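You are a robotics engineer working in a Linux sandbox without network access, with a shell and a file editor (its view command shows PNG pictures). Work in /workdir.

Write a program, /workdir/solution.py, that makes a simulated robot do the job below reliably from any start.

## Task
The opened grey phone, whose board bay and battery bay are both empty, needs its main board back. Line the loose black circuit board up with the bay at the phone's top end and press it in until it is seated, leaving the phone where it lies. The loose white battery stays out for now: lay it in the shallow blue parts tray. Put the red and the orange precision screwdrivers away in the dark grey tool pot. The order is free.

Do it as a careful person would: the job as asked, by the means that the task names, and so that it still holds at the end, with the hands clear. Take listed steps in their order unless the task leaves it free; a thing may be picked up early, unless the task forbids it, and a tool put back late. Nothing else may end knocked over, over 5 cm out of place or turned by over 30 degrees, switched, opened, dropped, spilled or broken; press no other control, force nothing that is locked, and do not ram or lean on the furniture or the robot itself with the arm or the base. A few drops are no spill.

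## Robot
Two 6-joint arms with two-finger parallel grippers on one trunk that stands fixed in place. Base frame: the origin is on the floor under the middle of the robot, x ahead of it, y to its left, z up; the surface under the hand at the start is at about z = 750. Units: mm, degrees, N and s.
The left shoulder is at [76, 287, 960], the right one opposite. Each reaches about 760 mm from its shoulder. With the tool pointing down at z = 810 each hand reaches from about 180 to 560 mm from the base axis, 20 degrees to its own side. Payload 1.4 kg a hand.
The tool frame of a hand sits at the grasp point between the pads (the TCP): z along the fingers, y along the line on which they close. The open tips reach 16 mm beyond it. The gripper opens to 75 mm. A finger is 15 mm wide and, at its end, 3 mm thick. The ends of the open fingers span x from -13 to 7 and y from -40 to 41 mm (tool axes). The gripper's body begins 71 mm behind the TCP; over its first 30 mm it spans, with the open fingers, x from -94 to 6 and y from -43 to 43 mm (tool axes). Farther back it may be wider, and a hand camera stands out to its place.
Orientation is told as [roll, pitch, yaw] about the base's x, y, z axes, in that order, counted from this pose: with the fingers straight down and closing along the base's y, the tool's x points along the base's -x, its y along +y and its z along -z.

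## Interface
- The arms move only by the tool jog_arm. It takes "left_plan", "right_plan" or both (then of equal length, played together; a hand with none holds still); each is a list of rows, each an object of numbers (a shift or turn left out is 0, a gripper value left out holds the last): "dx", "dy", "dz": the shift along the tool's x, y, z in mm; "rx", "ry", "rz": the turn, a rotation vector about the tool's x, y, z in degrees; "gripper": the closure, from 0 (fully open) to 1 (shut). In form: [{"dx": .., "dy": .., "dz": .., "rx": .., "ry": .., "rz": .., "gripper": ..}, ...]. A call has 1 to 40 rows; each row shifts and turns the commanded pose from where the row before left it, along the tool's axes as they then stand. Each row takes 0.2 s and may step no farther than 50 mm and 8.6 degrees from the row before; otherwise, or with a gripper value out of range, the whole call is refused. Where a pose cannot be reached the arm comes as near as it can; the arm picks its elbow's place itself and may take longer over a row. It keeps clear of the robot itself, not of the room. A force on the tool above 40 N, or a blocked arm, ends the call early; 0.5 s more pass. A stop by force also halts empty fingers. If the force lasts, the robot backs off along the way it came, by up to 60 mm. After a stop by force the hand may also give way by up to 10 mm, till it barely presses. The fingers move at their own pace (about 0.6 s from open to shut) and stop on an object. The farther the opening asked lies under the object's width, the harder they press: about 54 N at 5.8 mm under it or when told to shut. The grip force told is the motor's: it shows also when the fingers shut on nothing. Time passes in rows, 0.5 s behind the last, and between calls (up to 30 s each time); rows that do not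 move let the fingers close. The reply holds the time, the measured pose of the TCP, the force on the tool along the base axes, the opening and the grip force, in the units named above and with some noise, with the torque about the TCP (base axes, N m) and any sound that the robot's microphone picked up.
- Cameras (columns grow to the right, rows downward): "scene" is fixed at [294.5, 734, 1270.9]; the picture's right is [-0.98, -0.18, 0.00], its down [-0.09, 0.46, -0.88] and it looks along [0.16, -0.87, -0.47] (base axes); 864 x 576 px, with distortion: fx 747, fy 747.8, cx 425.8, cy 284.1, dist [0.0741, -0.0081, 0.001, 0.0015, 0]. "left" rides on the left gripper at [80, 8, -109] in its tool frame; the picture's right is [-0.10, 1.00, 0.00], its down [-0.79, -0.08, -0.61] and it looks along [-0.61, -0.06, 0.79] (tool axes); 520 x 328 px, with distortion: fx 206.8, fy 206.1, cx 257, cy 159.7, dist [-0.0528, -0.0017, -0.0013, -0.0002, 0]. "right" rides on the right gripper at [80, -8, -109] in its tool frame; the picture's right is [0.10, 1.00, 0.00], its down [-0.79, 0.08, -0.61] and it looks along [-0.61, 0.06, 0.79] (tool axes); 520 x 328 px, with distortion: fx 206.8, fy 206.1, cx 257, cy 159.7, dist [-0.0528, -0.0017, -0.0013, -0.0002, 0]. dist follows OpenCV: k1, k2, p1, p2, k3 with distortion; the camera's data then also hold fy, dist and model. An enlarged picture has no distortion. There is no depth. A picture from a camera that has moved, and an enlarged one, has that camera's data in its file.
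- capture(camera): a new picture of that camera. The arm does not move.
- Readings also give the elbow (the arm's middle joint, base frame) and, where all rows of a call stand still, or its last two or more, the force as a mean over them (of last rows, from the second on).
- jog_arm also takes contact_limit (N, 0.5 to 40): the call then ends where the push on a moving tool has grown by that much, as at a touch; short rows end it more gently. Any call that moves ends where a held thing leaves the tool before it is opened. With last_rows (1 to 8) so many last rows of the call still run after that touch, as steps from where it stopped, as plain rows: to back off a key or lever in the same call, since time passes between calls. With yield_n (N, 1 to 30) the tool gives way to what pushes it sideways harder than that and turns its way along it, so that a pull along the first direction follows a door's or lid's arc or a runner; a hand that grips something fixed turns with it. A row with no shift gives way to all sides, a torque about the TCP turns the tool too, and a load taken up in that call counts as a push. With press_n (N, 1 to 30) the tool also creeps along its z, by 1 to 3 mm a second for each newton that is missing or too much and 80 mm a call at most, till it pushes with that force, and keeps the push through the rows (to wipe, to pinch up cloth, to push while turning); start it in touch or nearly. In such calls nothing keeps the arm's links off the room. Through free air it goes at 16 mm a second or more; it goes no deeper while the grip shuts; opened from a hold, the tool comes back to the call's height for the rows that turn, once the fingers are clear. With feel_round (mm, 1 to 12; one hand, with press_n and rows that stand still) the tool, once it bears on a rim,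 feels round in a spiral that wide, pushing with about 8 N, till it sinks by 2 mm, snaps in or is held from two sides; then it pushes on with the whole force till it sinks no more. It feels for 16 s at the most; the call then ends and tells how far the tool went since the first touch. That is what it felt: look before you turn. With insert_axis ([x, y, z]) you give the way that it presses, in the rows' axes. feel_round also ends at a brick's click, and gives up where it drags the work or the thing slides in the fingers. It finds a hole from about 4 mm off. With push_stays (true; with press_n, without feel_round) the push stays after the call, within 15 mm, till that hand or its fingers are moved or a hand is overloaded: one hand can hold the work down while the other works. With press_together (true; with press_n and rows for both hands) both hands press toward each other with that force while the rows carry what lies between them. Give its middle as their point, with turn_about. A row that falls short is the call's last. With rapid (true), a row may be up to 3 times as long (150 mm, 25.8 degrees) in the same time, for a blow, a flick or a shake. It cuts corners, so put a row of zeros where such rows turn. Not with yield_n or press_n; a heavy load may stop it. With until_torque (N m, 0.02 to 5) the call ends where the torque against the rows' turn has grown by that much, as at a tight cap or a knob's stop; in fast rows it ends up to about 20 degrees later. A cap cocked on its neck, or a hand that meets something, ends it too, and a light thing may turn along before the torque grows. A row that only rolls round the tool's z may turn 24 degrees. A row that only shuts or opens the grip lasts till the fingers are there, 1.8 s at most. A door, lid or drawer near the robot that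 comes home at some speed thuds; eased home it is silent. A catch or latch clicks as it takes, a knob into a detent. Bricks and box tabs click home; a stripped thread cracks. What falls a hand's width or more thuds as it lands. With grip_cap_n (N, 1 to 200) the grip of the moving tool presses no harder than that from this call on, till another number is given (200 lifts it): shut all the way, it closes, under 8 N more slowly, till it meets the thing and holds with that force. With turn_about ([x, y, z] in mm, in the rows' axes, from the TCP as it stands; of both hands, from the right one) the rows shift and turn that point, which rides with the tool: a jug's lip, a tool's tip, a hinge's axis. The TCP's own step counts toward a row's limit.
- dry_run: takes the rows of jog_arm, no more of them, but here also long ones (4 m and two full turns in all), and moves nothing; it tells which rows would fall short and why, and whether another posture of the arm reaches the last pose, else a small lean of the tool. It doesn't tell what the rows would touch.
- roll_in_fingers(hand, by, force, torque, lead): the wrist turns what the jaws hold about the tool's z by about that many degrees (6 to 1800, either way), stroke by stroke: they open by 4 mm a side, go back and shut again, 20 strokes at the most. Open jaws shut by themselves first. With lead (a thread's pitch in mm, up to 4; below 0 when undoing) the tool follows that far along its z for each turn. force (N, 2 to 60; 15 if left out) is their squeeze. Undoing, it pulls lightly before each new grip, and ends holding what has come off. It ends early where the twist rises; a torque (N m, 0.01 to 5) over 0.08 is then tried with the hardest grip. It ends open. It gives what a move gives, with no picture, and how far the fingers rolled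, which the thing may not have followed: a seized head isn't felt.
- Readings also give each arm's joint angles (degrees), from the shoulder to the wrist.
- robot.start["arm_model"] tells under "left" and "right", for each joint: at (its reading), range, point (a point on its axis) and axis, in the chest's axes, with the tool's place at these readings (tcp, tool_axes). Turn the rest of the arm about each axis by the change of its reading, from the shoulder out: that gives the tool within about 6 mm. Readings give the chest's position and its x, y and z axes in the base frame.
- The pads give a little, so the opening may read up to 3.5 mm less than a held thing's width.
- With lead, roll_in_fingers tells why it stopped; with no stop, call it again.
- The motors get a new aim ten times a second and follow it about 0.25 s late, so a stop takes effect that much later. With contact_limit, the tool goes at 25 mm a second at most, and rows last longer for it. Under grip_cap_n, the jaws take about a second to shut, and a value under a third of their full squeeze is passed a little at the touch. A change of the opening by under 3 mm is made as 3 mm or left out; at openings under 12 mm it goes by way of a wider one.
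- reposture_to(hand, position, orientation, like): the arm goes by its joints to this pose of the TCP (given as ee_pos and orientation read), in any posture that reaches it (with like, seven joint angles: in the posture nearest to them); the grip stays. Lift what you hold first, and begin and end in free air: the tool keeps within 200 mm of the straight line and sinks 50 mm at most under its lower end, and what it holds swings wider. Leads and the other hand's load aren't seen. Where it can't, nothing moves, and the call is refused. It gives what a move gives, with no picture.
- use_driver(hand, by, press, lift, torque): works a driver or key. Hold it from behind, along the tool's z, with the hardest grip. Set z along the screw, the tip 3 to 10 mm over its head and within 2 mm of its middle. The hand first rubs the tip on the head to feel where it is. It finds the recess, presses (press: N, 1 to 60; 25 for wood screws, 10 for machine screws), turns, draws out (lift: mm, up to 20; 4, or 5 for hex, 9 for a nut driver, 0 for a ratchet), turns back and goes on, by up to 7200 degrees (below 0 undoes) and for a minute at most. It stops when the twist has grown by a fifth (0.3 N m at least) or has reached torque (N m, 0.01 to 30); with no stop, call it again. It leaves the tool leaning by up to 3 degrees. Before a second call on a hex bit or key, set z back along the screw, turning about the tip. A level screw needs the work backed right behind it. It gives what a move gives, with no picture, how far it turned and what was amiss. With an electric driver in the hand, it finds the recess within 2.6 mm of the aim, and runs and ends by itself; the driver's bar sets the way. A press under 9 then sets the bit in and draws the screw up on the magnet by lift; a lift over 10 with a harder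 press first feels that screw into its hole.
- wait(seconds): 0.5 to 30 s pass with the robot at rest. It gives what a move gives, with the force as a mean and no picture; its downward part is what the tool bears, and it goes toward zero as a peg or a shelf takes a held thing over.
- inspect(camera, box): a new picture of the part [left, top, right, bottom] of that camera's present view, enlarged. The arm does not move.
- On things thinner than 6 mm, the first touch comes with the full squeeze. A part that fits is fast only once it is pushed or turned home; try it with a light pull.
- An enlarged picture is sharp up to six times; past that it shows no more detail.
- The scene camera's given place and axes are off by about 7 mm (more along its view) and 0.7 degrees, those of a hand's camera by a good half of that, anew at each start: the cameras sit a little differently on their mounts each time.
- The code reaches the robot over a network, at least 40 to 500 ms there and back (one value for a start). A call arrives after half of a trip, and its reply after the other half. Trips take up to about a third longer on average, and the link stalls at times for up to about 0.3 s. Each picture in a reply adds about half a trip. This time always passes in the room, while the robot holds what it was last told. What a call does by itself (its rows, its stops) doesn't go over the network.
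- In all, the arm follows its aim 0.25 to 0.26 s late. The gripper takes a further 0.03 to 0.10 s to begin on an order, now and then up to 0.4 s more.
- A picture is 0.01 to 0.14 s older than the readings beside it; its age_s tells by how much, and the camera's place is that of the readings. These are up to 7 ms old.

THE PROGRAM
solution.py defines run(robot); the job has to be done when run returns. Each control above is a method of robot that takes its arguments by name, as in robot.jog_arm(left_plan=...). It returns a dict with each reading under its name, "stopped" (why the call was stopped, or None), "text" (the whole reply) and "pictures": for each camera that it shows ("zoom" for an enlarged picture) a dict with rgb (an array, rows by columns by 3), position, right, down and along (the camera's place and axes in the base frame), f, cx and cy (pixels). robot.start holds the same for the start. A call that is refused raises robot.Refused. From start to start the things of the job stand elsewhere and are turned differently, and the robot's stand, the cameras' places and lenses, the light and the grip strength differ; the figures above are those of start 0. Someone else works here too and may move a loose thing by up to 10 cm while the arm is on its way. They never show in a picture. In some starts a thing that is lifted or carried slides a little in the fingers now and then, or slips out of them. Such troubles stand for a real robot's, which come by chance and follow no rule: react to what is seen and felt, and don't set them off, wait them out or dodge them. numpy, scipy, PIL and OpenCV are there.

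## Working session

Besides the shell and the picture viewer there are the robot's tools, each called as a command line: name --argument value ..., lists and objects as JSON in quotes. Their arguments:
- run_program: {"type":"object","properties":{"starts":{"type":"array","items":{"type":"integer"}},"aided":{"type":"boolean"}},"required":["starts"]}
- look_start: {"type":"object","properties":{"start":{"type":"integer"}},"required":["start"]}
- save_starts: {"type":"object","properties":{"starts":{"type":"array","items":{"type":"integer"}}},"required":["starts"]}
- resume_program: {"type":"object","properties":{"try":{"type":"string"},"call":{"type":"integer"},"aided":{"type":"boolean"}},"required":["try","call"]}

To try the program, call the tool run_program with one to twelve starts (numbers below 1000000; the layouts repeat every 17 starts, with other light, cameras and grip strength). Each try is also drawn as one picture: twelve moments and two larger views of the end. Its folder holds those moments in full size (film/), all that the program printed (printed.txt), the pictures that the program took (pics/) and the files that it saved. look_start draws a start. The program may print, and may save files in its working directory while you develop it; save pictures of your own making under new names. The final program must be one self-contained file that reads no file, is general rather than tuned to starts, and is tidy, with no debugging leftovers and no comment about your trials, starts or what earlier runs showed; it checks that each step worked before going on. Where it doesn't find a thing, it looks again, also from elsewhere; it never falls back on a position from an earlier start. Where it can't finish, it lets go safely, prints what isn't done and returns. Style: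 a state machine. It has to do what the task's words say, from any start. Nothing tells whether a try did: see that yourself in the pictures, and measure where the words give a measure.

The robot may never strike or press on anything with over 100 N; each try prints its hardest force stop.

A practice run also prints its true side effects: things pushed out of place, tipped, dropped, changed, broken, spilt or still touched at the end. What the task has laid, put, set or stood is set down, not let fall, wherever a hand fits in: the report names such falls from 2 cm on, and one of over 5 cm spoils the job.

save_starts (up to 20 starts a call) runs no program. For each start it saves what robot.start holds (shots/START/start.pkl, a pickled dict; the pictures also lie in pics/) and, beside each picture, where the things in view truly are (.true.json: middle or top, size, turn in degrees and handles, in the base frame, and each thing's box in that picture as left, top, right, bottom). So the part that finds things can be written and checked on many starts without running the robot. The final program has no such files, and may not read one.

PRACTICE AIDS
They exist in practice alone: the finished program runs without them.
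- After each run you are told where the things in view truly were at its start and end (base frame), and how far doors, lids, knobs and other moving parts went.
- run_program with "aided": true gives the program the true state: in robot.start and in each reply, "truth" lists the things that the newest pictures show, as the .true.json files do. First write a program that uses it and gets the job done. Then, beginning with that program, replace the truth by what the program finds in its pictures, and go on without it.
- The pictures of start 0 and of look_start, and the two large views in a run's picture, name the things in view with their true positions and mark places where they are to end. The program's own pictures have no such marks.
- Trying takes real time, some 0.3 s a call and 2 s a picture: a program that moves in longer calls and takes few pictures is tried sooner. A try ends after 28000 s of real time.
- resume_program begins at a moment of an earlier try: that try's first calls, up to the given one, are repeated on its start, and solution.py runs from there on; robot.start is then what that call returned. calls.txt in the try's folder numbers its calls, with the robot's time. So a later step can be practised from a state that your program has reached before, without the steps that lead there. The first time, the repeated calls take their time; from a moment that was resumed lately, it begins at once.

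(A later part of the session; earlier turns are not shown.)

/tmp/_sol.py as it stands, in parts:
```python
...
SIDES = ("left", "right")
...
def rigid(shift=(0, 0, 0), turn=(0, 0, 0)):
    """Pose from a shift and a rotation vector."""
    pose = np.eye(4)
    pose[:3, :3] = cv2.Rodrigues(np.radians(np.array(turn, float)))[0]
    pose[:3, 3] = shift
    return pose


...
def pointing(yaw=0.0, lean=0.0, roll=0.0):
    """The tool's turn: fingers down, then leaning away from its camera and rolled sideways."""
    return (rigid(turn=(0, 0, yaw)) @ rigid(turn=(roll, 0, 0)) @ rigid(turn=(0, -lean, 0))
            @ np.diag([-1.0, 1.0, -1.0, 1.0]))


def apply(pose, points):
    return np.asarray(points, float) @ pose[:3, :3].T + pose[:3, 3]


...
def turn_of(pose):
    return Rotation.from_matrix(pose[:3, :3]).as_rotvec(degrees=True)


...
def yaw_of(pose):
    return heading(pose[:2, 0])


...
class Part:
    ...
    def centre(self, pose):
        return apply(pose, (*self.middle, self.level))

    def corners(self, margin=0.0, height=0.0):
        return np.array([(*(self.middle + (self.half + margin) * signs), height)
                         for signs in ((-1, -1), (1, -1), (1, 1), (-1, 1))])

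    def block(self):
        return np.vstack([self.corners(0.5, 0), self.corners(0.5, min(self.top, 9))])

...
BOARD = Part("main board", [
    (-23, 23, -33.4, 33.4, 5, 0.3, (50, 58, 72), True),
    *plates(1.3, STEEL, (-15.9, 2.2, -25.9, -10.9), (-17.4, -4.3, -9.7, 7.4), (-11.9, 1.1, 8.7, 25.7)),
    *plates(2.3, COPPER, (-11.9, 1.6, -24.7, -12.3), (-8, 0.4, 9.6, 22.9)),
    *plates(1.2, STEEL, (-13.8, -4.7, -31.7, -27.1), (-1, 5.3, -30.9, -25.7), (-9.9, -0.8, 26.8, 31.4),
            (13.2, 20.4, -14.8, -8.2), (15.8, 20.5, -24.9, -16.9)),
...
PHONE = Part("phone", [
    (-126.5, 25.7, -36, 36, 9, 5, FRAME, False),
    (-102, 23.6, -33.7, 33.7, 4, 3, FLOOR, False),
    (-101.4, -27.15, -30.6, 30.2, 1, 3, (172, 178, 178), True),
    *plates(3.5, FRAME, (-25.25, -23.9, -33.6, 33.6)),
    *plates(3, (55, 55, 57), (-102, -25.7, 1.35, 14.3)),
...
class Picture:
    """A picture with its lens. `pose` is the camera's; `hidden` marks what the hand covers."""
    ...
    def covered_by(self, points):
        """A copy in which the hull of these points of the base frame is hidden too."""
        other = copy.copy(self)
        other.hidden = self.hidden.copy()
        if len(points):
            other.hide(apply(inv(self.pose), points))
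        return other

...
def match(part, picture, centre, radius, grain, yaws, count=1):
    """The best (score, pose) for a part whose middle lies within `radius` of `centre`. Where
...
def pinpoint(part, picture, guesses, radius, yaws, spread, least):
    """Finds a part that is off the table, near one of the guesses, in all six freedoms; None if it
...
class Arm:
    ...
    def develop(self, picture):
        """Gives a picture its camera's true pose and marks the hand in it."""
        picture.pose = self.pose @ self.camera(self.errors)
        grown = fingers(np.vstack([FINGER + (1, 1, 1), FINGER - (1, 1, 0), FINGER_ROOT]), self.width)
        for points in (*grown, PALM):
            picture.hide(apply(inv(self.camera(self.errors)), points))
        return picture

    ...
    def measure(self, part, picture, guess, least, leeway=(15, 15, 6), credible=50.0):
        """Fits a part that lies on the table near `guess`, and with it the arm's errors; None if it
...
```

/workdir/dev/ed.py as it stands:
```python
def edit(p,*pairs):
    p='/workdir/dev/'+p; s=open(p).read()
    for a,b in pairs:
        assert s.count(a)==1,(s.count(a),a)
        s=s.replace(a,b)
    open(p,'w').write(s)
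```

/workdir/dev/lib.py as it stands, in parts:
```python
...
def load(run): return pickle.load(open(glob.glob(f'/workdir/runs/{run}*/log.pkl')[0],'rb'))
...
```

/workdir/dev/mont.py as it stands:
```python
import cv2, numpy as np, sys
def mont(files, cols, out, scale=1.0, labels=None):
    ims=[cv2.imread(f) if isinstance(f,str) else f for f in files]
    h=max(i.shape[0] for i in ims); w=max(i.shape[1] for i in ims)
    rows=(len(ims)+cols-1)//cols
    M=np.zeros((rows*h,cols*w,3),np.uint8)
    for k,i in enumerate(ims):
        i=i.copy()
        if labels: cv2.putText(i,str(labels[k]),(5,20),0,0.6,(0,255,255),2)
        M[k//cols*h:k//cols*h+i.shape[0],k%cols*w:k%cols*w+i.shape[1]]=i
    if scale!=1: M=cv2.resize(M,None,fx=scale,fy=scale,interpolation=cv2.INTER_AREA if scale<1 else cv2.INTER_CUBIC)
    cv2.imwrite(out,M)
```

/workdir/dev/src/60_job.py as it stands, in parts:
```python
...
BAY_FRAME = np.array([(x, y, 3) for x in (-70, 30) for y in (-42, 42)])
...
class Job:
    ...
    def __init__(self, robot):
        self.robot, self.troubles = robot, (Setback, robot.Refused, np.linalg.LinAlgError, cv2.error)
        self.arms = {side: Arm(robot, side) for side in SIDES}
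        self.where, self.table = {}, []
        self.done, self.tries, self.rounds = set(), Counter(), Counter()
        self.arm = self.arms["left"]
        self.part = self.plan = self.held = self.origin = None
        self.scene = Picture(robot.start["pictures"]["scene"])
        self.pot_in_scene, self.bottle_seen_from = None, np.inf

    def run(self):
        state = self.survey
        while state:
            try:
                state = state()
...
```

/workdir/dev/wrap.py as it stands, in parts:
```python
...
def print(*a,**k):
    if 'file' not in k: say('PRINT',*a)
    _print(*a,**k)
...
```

View /workdir/view/a.png

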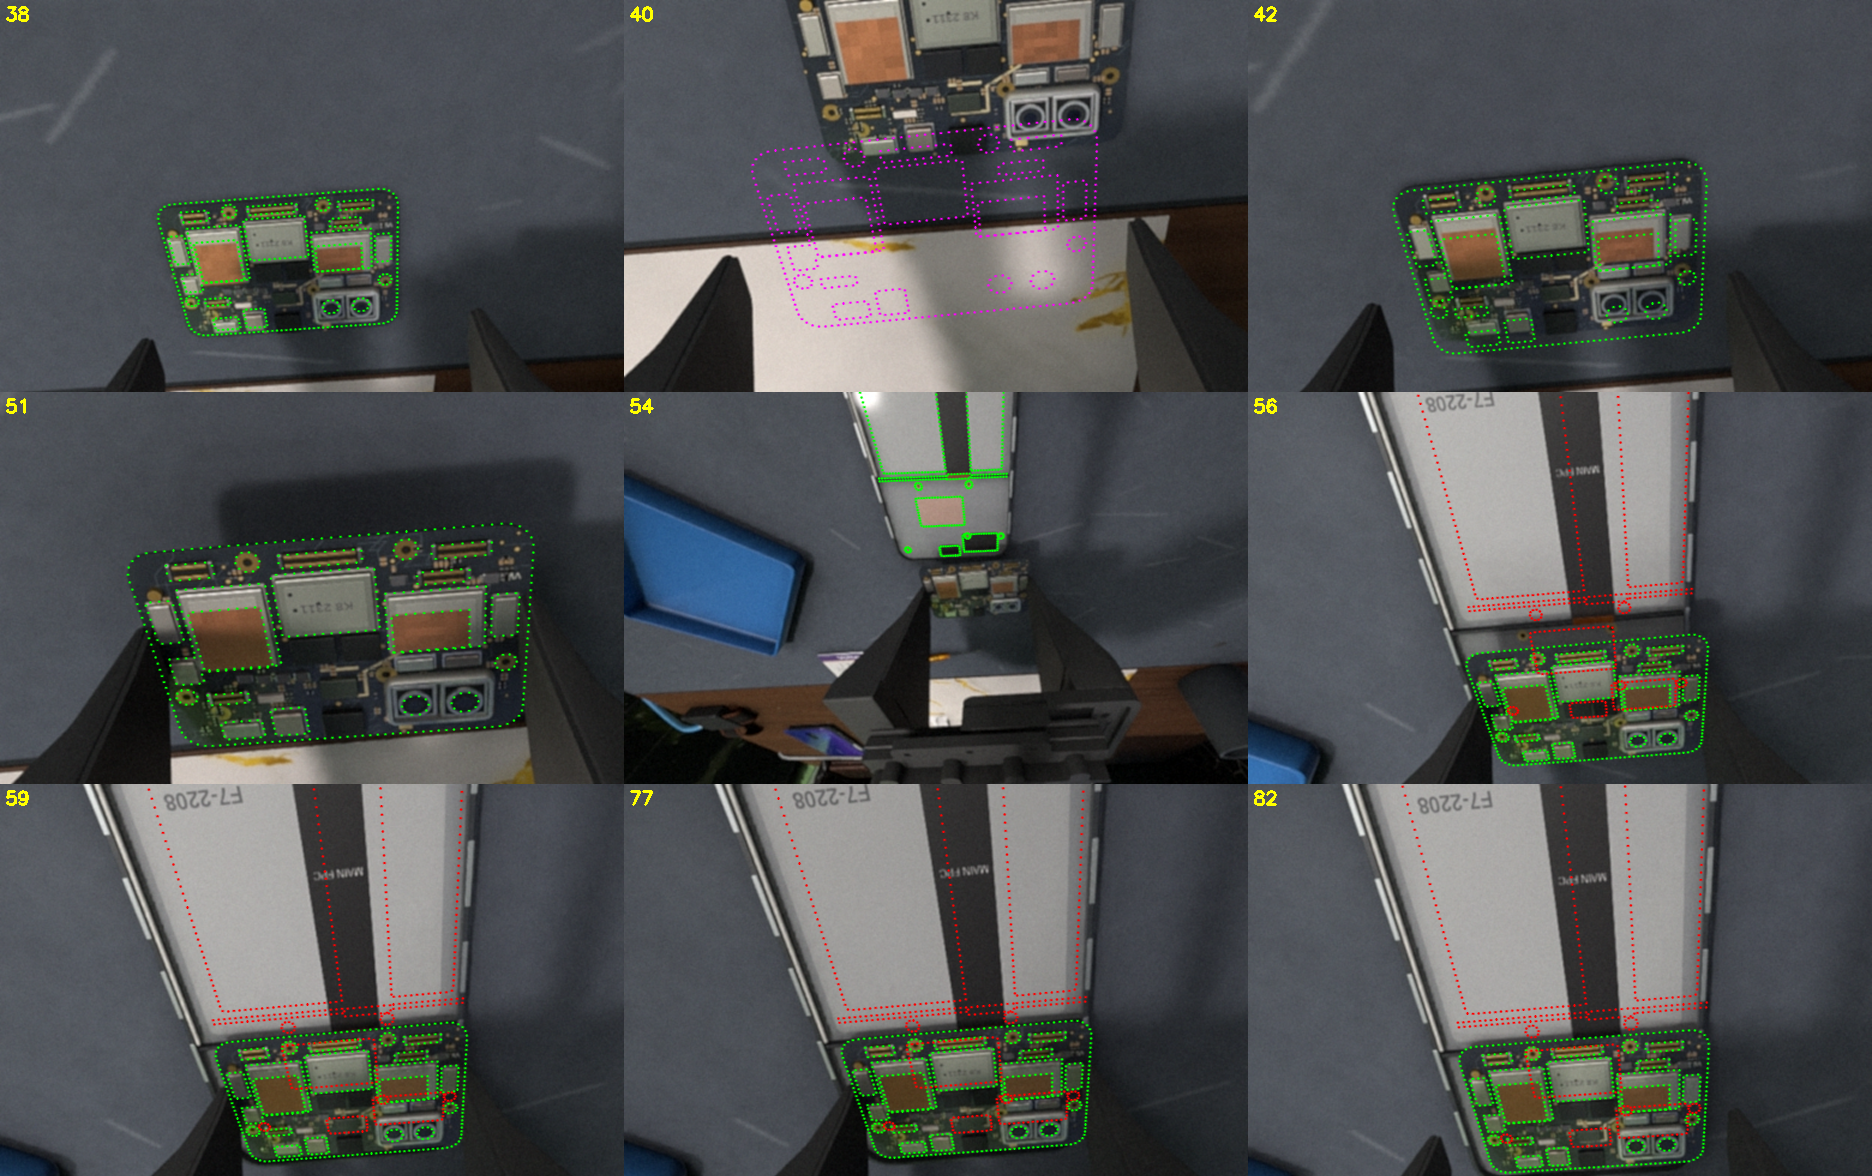

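```bash
cd /workdir/dev; cat > t_drift.py <<'E'
from lib import *
def told(r,s):
    turn = Rotation.from_euler("xyz", r[f"{s}_orientation"], degrees=True)
    return rigid(r[f"{s}_ee_pos"], turn.as_rotvec(degrees=True)) @ pointing()
A=[]
for f in sorted(glob.glob(f'/workdir/runs/{sys.argv[1]}*/log.pkl')):
    L=pickle.load(open(f,'rb')); run=f.split('/')[3]; T={s:told(L[0][2],s) for s in SIDES}
    M={s:inv(T[s])@Picture(L[0][2]['pictures'][s]).pose for s in SIDES}; B=[]
    for i,(n,k,r) in enumerate(L[1:],2):
        if 'left_ee_pos' in r: T={s:told(r,s) for s in SIDES}
        if n=='capture' and k['camera'] in SIDES or n=='inspect' and k['camera'] in SIDES:
            s=k['camera']; d=list(r['pictures'].values())[0]; c=Picture(d).pose; e=T[s]@M[s]
            sh=norm(c[:3,3]-e[:3,3]); tn=norm(turn_of(inv(e)@c)) if n=='capture' else -1
            B.append(sh)
            if sh>1.0: print(run,i,n,'shift',c[:3,3]-e[:3,3],'turn %.1f'%tn,d.get('age_s'))
    print(run,len(B),np.percentile(B,[50,90,100]))
print(sorted(r.keys()), [k for k in d if k!='rgb'])
E
python3 t_drift.py 048 | cut -c1-200 | tail -70
```

```text
048_start419 274 inspect shift [1.26 1.22 0.43] turn -1.0 0.027
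048_start419 275 inspect shift [1.26 1.22 0.43] turn -1.0 0.045
048_start419 75 [0.5  1.04 1.8 ]
048_start420 95 inspect shift [0.27 1.07 0.19] turn -1.0 0.041
048_start420 162 inspect shift [-0.27  1.77  0.27] turn -1.0 0.033
048_start420 166 inspect shift [0.39 1.58 0.17] turn -1.0 0.045
048_start420 169 inspect shift [0.14 1.72 0.37] turn -1.0 0.03
048_start420 175 inspect shift [0.16 1.85 0.05] turn -1.0 0.037
048_start420 187 inspect shift [-0.11  1.95  0.05] turn -1.0 0.029
048_start420 229 inspect shift [0.09 2.04 0.39] turn -1.0 0.021
048_start420 233 inspect shift [-0.01  1.74  0.63] turn -1.0 0.043
048_start420 235 inspect shift [0.05 1.54 0.17] turn -1.0 0.039
048_start420 244 inspect shift [0.19 1.71 0.14] turn -1.0 0.035
048_start420 62 [0.57 1.72 2.07]
048_start421 40 inspect shift [ 0.72 -0.27 -1.28] turn -1.0 0.035
048_start421 41 capture shift [ 3.92 -1.67  1.62] turn 2.4 0.035
048_start421 42 inspect shift [ 3.42 -1.07  1.42] turn -1.0 0.038
048_start421 54 inspect shift [ 2.9  -2.89  3.09] turn -1.0 0.014
048_start421 196 inspect shift [-0.68 -0.99 -0.05] turn -1.0 0.036
048_start421 200 inspect shift [-0.9  -1.2   0.29] turn -1.0 0.026
048_start421 203 inspect shift [-0.66 -1.17 -0.03] turn -1.0 0.022
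048_start421 211 inspect shift [-0.6  -1.11  0.16] turn -1.0 0.038
048_start421 222 inspect shift [-0.33 -1.27  0.18] turn -1.0 0.033
048_start421 262 inspect shift [ 1.59 -0.38  0.31] turn -1.0 0.02
048_start421 263 inspect shift [ 1.59 -0.38  0.31] turn -1.0 0.044
048_start421 267 inspect shift [-0.64 -1.05 -0.06] turn -1.0 0.039
048_start421 268 inspect shift [-0.64 -1.05 -0.06] turn -1.0 0.019
048_start421 270 inspect shift [-0.68 -1.3   0.05] turn -1.0 0.046
048_start421 279 inspect shift [-0.26 -1.25  0.32] turn -1.0 0.028
048_start421 80 [0.49 1.36 5.13]
048_start422 29 inspect shift [-0.08  0.16 -1.46] turn -1.0 0.112
048_start422 125 inspect shift [ 1.36 -0.28 -0.07] turn -1.0 0.119
048_start422 128 inspect shift [ 1.44 -0.1   0.01] turn -1.0 0.11
048_start422 134 inspect shift [ 1.44 -0.44 -0.18] turn -1.0 0.126
048_start422 143 inspect shift [1.28 0.85 0.59] turn -1.0 0.118
048_start422 156 inspect shift [ 0.09 -1.38 -0.46] turn -1.0 0.097
048_start422 158 inspect shift [ 0.07 -1.35 -0.07] turn -1.0 0.106
048_start422 164 inspect shift [ 0.1  -1.37 -0.02] turn -1.0 0.111
048_start422 181 inspect shift [ 1.27 -0.16  0.  ] turn -1.0 0.126
048_start422 182 inspect shift [ 1.27 -0.16  0.  ] turn -1.0 0.128
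048_start422 184 inspect shift [ 1.44 -0.33 -0.04] turn -1.0 0.105
048_start422 189 inspect shift [ 1.52 -0.19  0.19] turn -1.0 0.097
048_start422 192 inspect shift [1.37 0.01 0.23] turn -1.0 0.114
048_start422 193 inspect shift [1.37 0.01 0.23] turn -1.0 0.12
048_start422 202 inspect shift [ 1.22 -0.25  0.11] turn -1.0 0.118
048_start422 203 inspect shift [ 1.22 -0.25  0.11] turn -1.0 0.097
048_start422 55 [0.58 1.45 1.64]
048_start423 109 inspect shift [ 1.94  0.22 -0.01] turn -1.0 0.045
048_start423 112 inspect shift [ 1.64 -0.17 -0.11] turn -1.0 0.041
048_start423 121 inspect shift [0.84 1.24 0.07] turn -1.0 0.033
048_start423 130 inspect shift [ 1.72 -0.12 -0.59] turn -1.0 0.035
048_start423 133 inspect shift [ 1.44  0.03 -0.15] turn -1.0 0.033
048_start423 134 inspect shift [ 1.44  0.03 -0.05] turn -1.0 0.05
048_start423 139 inspect shift [ 1.91  0.93 -0.74] turn -1.0 0.054
048_start423 147 inspect shift [ 1.46  0.16 -0.19] turn -1.0 0.042
048_start423 148 inspect shift [ 1.36  0.16 -0.19] turn -1.0 0.037
048_start423 152 inspect shift [ 0.03  1.05 -0.28] turn -1.0 0.044
048_start423 156 inspect shift [ 1.25 -0.7  -0.68] turn -1.0 0.04
048_start423 159 inspect shift [ 1.41 -0.98  0.08] turn -1.0 0.032
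048_start423 167 inspect shift [ 1.07 -0.47 -0.01] turn -1.0 0.029
048_start423 175 inspect shift [ 1.09 -0.56 -0.27] turn -1.0 0.034
048_start423 187 inspect shift [ 0.98 -0.35 -0.19] turn -1.0 0.041
048_start423 227 inspect shift [ 1.56 -0.42 -0.12] turn -1.0 0.052
048_start423 228 inspect shift [ 1.56 -0.42 -0.12] turn -1.0 0.039
048_start423 230 inspect shift [ 1.05 -0.7  -0.53] turn -1.0 0.036
048_start423 237 inspect shift [ 1.1  -0.57 -0.12] turn -1.0 0.033
048_start423 240 inspect shift [-0.12  0.97 -0.31] turn -1.0 0.036
048_start423 254 inspect shift [ 0.78 -0.44  1.2 ] turn -1.0 0.056
048_start423 64 [0.43 1.61 2.25]
['chest axes', 'chest position', 'clock', 'left_ee_pos', 'left_elbow', 'left_finger_force', 'left_grip_width', 'left_joint angles', 'left_moment', 'left_orientation', 'left_wrist_force', 'pictures', "
```

```bash
cd /workdir/dev; python3 t_drift.py 04 | awk '/\]$/ && !/shift/ && NF<8' | awk '{gsub(/[\[\]]/," "); if ($5>2.6) print}' | head; cat > _t.py <<'E'
from lib import *
L=load('048_start421')
for i in list(range(34,56)):
    e=L[i]; r=e[2]
    if e[0]=='jog_arm':
        print(i+1,r['clock'],r['left_joint angles'],r['left_elbow'],r['left_moment'])
        if i+1 in (39,43,44,52): print('     ',[[round(v,1) for v in row.values()] for row in e[1]['left_plan']])
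print(L[38][2]['text'][:900])
E
python3 _t.py; rm _t.py
```

```text
048_start417 61  0.63 2.33 2.66 
048_start421 80  0.49 1.36 5.13 
35 39.0 [20.4, 68.8, 0.0, 35.8, 72.8, 92.3, 23.5] [309.0, 207.1, 1055.9] [-0.02, 0.04, -0.06]
37 40.1 [20.4, 68.8, 0.0, 35.9, 72.7, 92.3, 23.5] [309.0, 207.1, 1055.9] [-0.02, 0.02, 0.01]
39 42.2 [21.2, 79.9, 0.0, 20.2, 78.8, 92.4, 22.5] [321.1, 199.1, 1006.0] [-0.03, 0.04, 0.02]
      [[-1.4, -3.4, 6.6, 0.4, 0.0, 1.2], [-2.3, -3.0, 7.2, 0.1, -0.1, 0.6], [-1.5, -1.9, 4.6, 0.0, -0.0, 0.4], [-0.6, -0.7, 1.8, 0.0, -0.0, 0.1], [-0.2, -0.3, 0.7, 0.0, -0.0, 0.1]]
43 44.4 [21.0, 73.4, 0.0, 33.3, 68.4, 92.1, 21.9] [314.9, 201.9, 1034.9] [-0.16, -0.04, 0.02]
      [[0.8, 3.4, 9.1, 0.7, -0.7, -0.1]]
44 45.2 [21.1, 71.6, 0.0, 36.7, 68.1, 92.3, 22.0] [312.1, 202.0, 1043.1] [-0.13, -0.03, -0.06]
      [[3.2, 1.1, 1.4, -0.9, 0.4, -0.1]]
45 46.1 [21.0, 73.4, 0.0, 34.9, 69.4, 92.2, 22.2] [314.9, 202.0, 1036.1] [-0.02, 0.08, 0.0]
46 46.9 [21.1, 73.5, 0.0, 34.9, 68.8, 92.2, 21.8] [315.1, 202.0, 1034.9] [0.01, -0.03, 0.05]
47 48.5 [21.0, 73.7, 0.0, 35.6, 67.9, 92.1, 22.0] [315.1, 201.8, 1034.0] [-0.06, -0.04, 0.0]
48 49.2 [20.9, 73.1, 0.0, 36.9, 67.1, 91.9, 21.9] [315.0, 203.0, 1036.9] [-0.22, -0.01, 0.02]
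49 50.8 [20.9, 74.0, 0.0, 35.2, 68.0, 91.8, 21.9] [316.0, 201.9, 1033.0] [-0.05, 0.06, 0.0]
50 52.6 [21.0, 74.2, 0.0, 29.0, 74.8, 91.7, 21.9] [316.1, 201.9, 1032.0] [-0.02, 0.01, -0.01]
52 55.2 [39.6, 61.4, 0.0, 55.6, 62.9, 94.0, 43.3] [254.1, 139.0, 1087.2] [0.01, -0.01, -0.06]
      [[15.4, -25.7, 3.0, -0.5, 0.0, -0.5], [16.0, -23.5, -2.3, -0.1, -0.1, -0.5], [17.8, -21.9, -2.3, -0.1, -0.1, -0.5], [19.4, -20.2, -2.3, -0.1, -0.2, -0.5], [20.8, -18.4, -2.3, -0.1, -0.2, -0.5], [14.2, -10.9, -1.5, -0.0, -0.1, -0.3], [5.6, -3.9, -0.6, -0.0, -0.1, -0.1], [2.3, -1.5, -0.2, -0.0, -0.0, -0.0], [0.0, -0.0, 0.0, -0.0, 0.0, 0.0]]
55 57.9 [43.6, 54.5, 0.0, 68.6, 55.6, 93.7, 44.1] [229.9, 137.9, 1113.0] [0.05, 0.03, -0.02]
clock: 42.2
left_ee_pos: [518.5, 111.5, 781.1]
left_orientation: [1.8, -1.9, 1.3]
left_wrist_force: [5.8, -2.4, -0.5]
left_moment: [-0.03, 0.04, 0.02]
left_grip_width: 75.0
left_finger_force: 0.0
left_joint angles: [21.2, 79.9, 0.0, 20.2, 78.8, 92.4, 22.5]
left_elbow: [321.1, 199.1, 1006.0]
right_ee_pos: [209.3, -520.8, 1010.2]
right_orientation: [0.1, -12.2, -60.1]
right_wrist_force: [1.7, -2.2, 0.8]
right_moment: [-0.01, 0.0, -0.04]
right_grip_width: 75.0
right_finger_force: 0.0
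right_joint angles: [-56.1, -2.6, 0.0, 99.3, 71.0, 90.8, 3.9]
right_elbow: [64.9, -307.0, 1224.2]
left joints allow a turn about the tool's z of: [10.0, -90.0]
chest position: [0.2, -0.2, 960.0]
chest axes: [[1.0, 0.0, 0.0], [0.0, 1.0, 0.0], [0.0, 0.0, 1.0]]
```

```bash
cd /workdir; grep -H "  bay " runs/0[34]*/dev.txt | awk '{for(i=1;i<=NF;i++) if($i=="ph"){n++; if($(i+2)<0.8){f++; print}}} END{print f,n}' | sed 's/runs.//; s/.dev.txt//' | cut -c1-190
```

```text
032_start229:402   bay [-2.6 -0.9 5.4 | -0.9 -2.1 1.7] sup 0.91 sh 1.00 ph sup 0.78 sh 0.32 X0 (array([ 4., -1.,  4.]), 1.0, 4, [753.0, 761.0])
048_start413: 77   bay [0.1 0.3 4.9 | -0.2 -0.5 0.1] sup 0.72 sh 1.00 ph sup 0.78 sh 0.45 X0 (array([0., 0., 3.]), 0.0, 0, [754.0, 759.0])
048_start421: 56   bay [0.4 1.4 23.1 | -0.2 1.9 0.6] sup 0.83 sh 0.90 ph sup 0.14 sh 0.55 X4 (array([-4.,  4., 17.]), 1.0, 2, [767.0, 773.0])
048_start421: 59   bay [0.5 -0.2 10.4 | 0.0 -1.5 0.3] sup 0.68 sh 0.90 ph sup 0.70 sh 0.48 X6 (array([-5.,  2.,  5.]), 0.0, 0, [756.0, 761.0])
048_start421: 71   bay [0.9 -0.5 11.3 | -0.3 0.1 0.0] sup 0.73 sh 0.90 ph sup 0.71 sh 0.48 X10 (array([-5.,  1.,  5.]), 0.0, 0, [756.0, 761.0])
048_start421: 77   bay [0.4 0.1 10.0 | -0.3 -0.2 -0.1] sup 0.73 sh 0.90 ph sup 0.69 sh 0.48 X5 (array([-5.,  1.,  5.]), 0.0, 0, [756.0, 761.0])
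048_start421: 82   bay [1.5 -0.6 9.8 | -0.0 0.3 -0.1] sup 0.83 sh 1.00 ph sup 0.00 sh 0.29 X1 (array([-4.,  2.,  5.]), 0.0, 1, [755.0, 761.0])
7 334
```

```bash
cd /workdir/dev; cat replay.py; cat > _e.py <<'E'
from ed import edit
edit('src/60_job.py',
('''        arm = self.arm
        picture = arm.picture(apply(self.where[PHONE], np.vstack([BAY_FRAME, apply(guess, BOARD.corners(8))])))
        cover = apply(self.where[PHONE] @ guess, BOARD.block())
        phone = arm.measure(PHONE, picture.covered_by(cover), self.where[PHONE], 0.8, (2, 2, 0.7))
        if phone is not None:
            self.where[PHONE] = phone
        yaws = range(-12, 13, 3)
        board = pinpoint(BOARD, arm.develop(picture), [self.where[PHONE] @ guess], 14, yaws, [3] * 6, 0.45)
''','''        arm, last, yaws = self.arm, self.where[PHONE], np.arange(-12, 13, 3)
        picture = arm.picture(apply(last, np.vstack([BAY_FRAME, apply(guess, BOARD.corners(8))])))
        bare = picture.covered_by(apply(last @ guess, BOARD.block()))
        phone = arm.measure(PHONE, bare, last, 0.8, (2, 2, 0.7))
        if phone is None:
            for _, shifted in match(PHONE, bare, PHONE.centre(last)[:2], 12, 1.2, yaw_of(last) + yaws / 2):
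                phone = arm.measure(PHONE, bare, shifted, 0.8, (5, 5, 2))
        if phone is not None:
            self.where[PHONE] = phone
        board = pinpoint(BOARD, arm.develop(picture), [self.where[PHONE] @ guess], 14, yaws, [3] * 6, 0.45)
'''))
E
python3 _e.py; rm _e.py
```

```text
from lib import *
import lib
class Stop(Exception): pass
class Replay:
    class Refused(Exception): pass
    def __init__(s,L,end=10**9): s.L=L; s.start=L[0][2]; s.i=1; s.end=end
    def __getattr__(s,n):
        def f(**k):
            if s.i>=min(len(s.L),s.end) or s.L[s.i][0]!=n: raise Stop(f'{s.i} {n}')
            s.i+=1; return s.L[s.i-1][2]
        return f
def replay(run,end,src=None,hook=None):
    """hook(g,robot) may patch g; runs the run's own solution"""
    s=open(glob.glob(f'/workdir/runs/{run}*/solution.py')[0]).read().split('# ---------------------------------------------------------------- DEV ONLY')[0]
    import types; m=types.ModuleType('old'); sys.modules['old']=m; g=m.__dict__; exec(compile(s,'old','exec'),g)
    R=Replay(load(run),end)
    if hook: hook(g,R)
    job=g['Job'](R)
    try: job.run()
    except Stop as e: print('stop',e)
    return job,g
def record(run,end):
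    """all measure calls with the arm's state before them"""
    out=[]
    def hook(g,R):
        f=g['Arm'].measure
        def w(arm,part,pic,guess,*a):
            st={k:copy.deepcopy(getattr(arm,k)) for k in ('errors','covariance','joints','told','measured_at','mount','side','width')}
            rec=dict(i=R.i,st=st,part=part.name,pic=dict(pic.__dict__,hidden=pic.hidden.copy()),guess=guess,a=a); out.append(rec)
            r=f(arm,part,pic,guess,*a); rec['r']=r; rec['after']=arm.errors.copy(); return r
        g['Arm'].measure=w
    replay(run,end,hook=hook); return out
def revive(L,rec):
    class R: start=L[0][2]
    a=Arm(R,rec['st']['side']); a.__dict__.update(copy.deepcopy(rec['st']))
    p=Picture.__new__(Picture); p.__dict__.update(rec['pic']); return a,p
def show_fit(pic,contour,pose_cam,sc=2.4):
    px=pic.pixels(apply(pose_cam,contour.points)); way=pic.pixels(apply(pose_cam,contour.points+0.3*contour.along))-px
    n=way[:,::-1]*(-1,1)/norm(way,axis=1,keepdims=True); off,found=find_edges(pic,px,n,contour.steps,2.0); sh=pic.shows(px)
    im=draw(pic,px[sh&found&(abs(off)<1.2)],(0,255,0),sc=sc); im=draw(pic,px[sh&~(found&(abs(off)<1.2))],(0,0,255),im,sc); return im
```

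```bash
cd /workdir; ls; ls dev; cat dev/mk.sh; wc -l dev/src/*.py; grep -c "DEV ONLY" solution.py
```

```text
dev
pics
runs
shots
solution.py
start0
view
b1.py
ba.pkl
ba.py
base0.py
base1.py
blk.py
c.py
d1.py
d10.py
d11.py
d12.py
d2.py
d3.py
d4.py
d5.py
d6.py
d7.py
d8.py
d9.py
dry.py
e1.py
e10.py
e2.py
e3.py
e4.py
e5.py
e6.py
e7.py
e8.py
e9.py
ed.py
f1.py
f2.py
final_v1.py
final_v2.py
final_v3.py
final_v4.py
geo1.pkl
geo1.py
geo2.py
geo3.pkl
geo3.py
geo4.py
inj.py
inj2.py
j.py
j1.py
k1.py
k2.py
k3.py
k4.py
k5.py
k6.py
kin0.py
lag.py
lib.py
lint.py
mk.sh
mk_batt.py
mk_ds.py
mont.py
mv.py
p1.py
p2.py
probe_state.py
pv.py
q1.py
q2.py
q3.py
q4.py
q5.py
q6.py
q7.py
q8.py
q9.py
replay.py
s.py
s1.py
s2.py
s3.py
s4.py
s5.py
sh.py
src
src_old
src_v4
st1.py
t1.py
t2.py
t3.py
t_b2.py
t_b3.py
t_batt.py
t_drift.py
t_purple.py
tr.py
truepose.py
v1.py
v2.pkl
v2.py
v3.py
v4.py
v5.py
v6.py
v7.py
v8.py
wrap.py
x.py
zm.py
#!/bin/bash
cd /workdir; python3 - "$@" <<'P'
import glob,sys
s='\n\n\n'.join(open(f).read().strip('\n') for f in sorted(glob.glob('dev/src/*.py')))+'\n'
for f in sys.argv[1:]: s+=open('dev/'+f+'.py').read()
compile(s,'solution.py','exec'); open('solution.py','w').write(s)
P
   92 dev/src/10_head.py
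  279 dev/src/20_parts.py
  296 dev/src/30_vision.py
  418 dev/src/40_arm.py
  268 dev/src/50_plan.py
  652 dev/src/60_job.py
 2005 total
1
```

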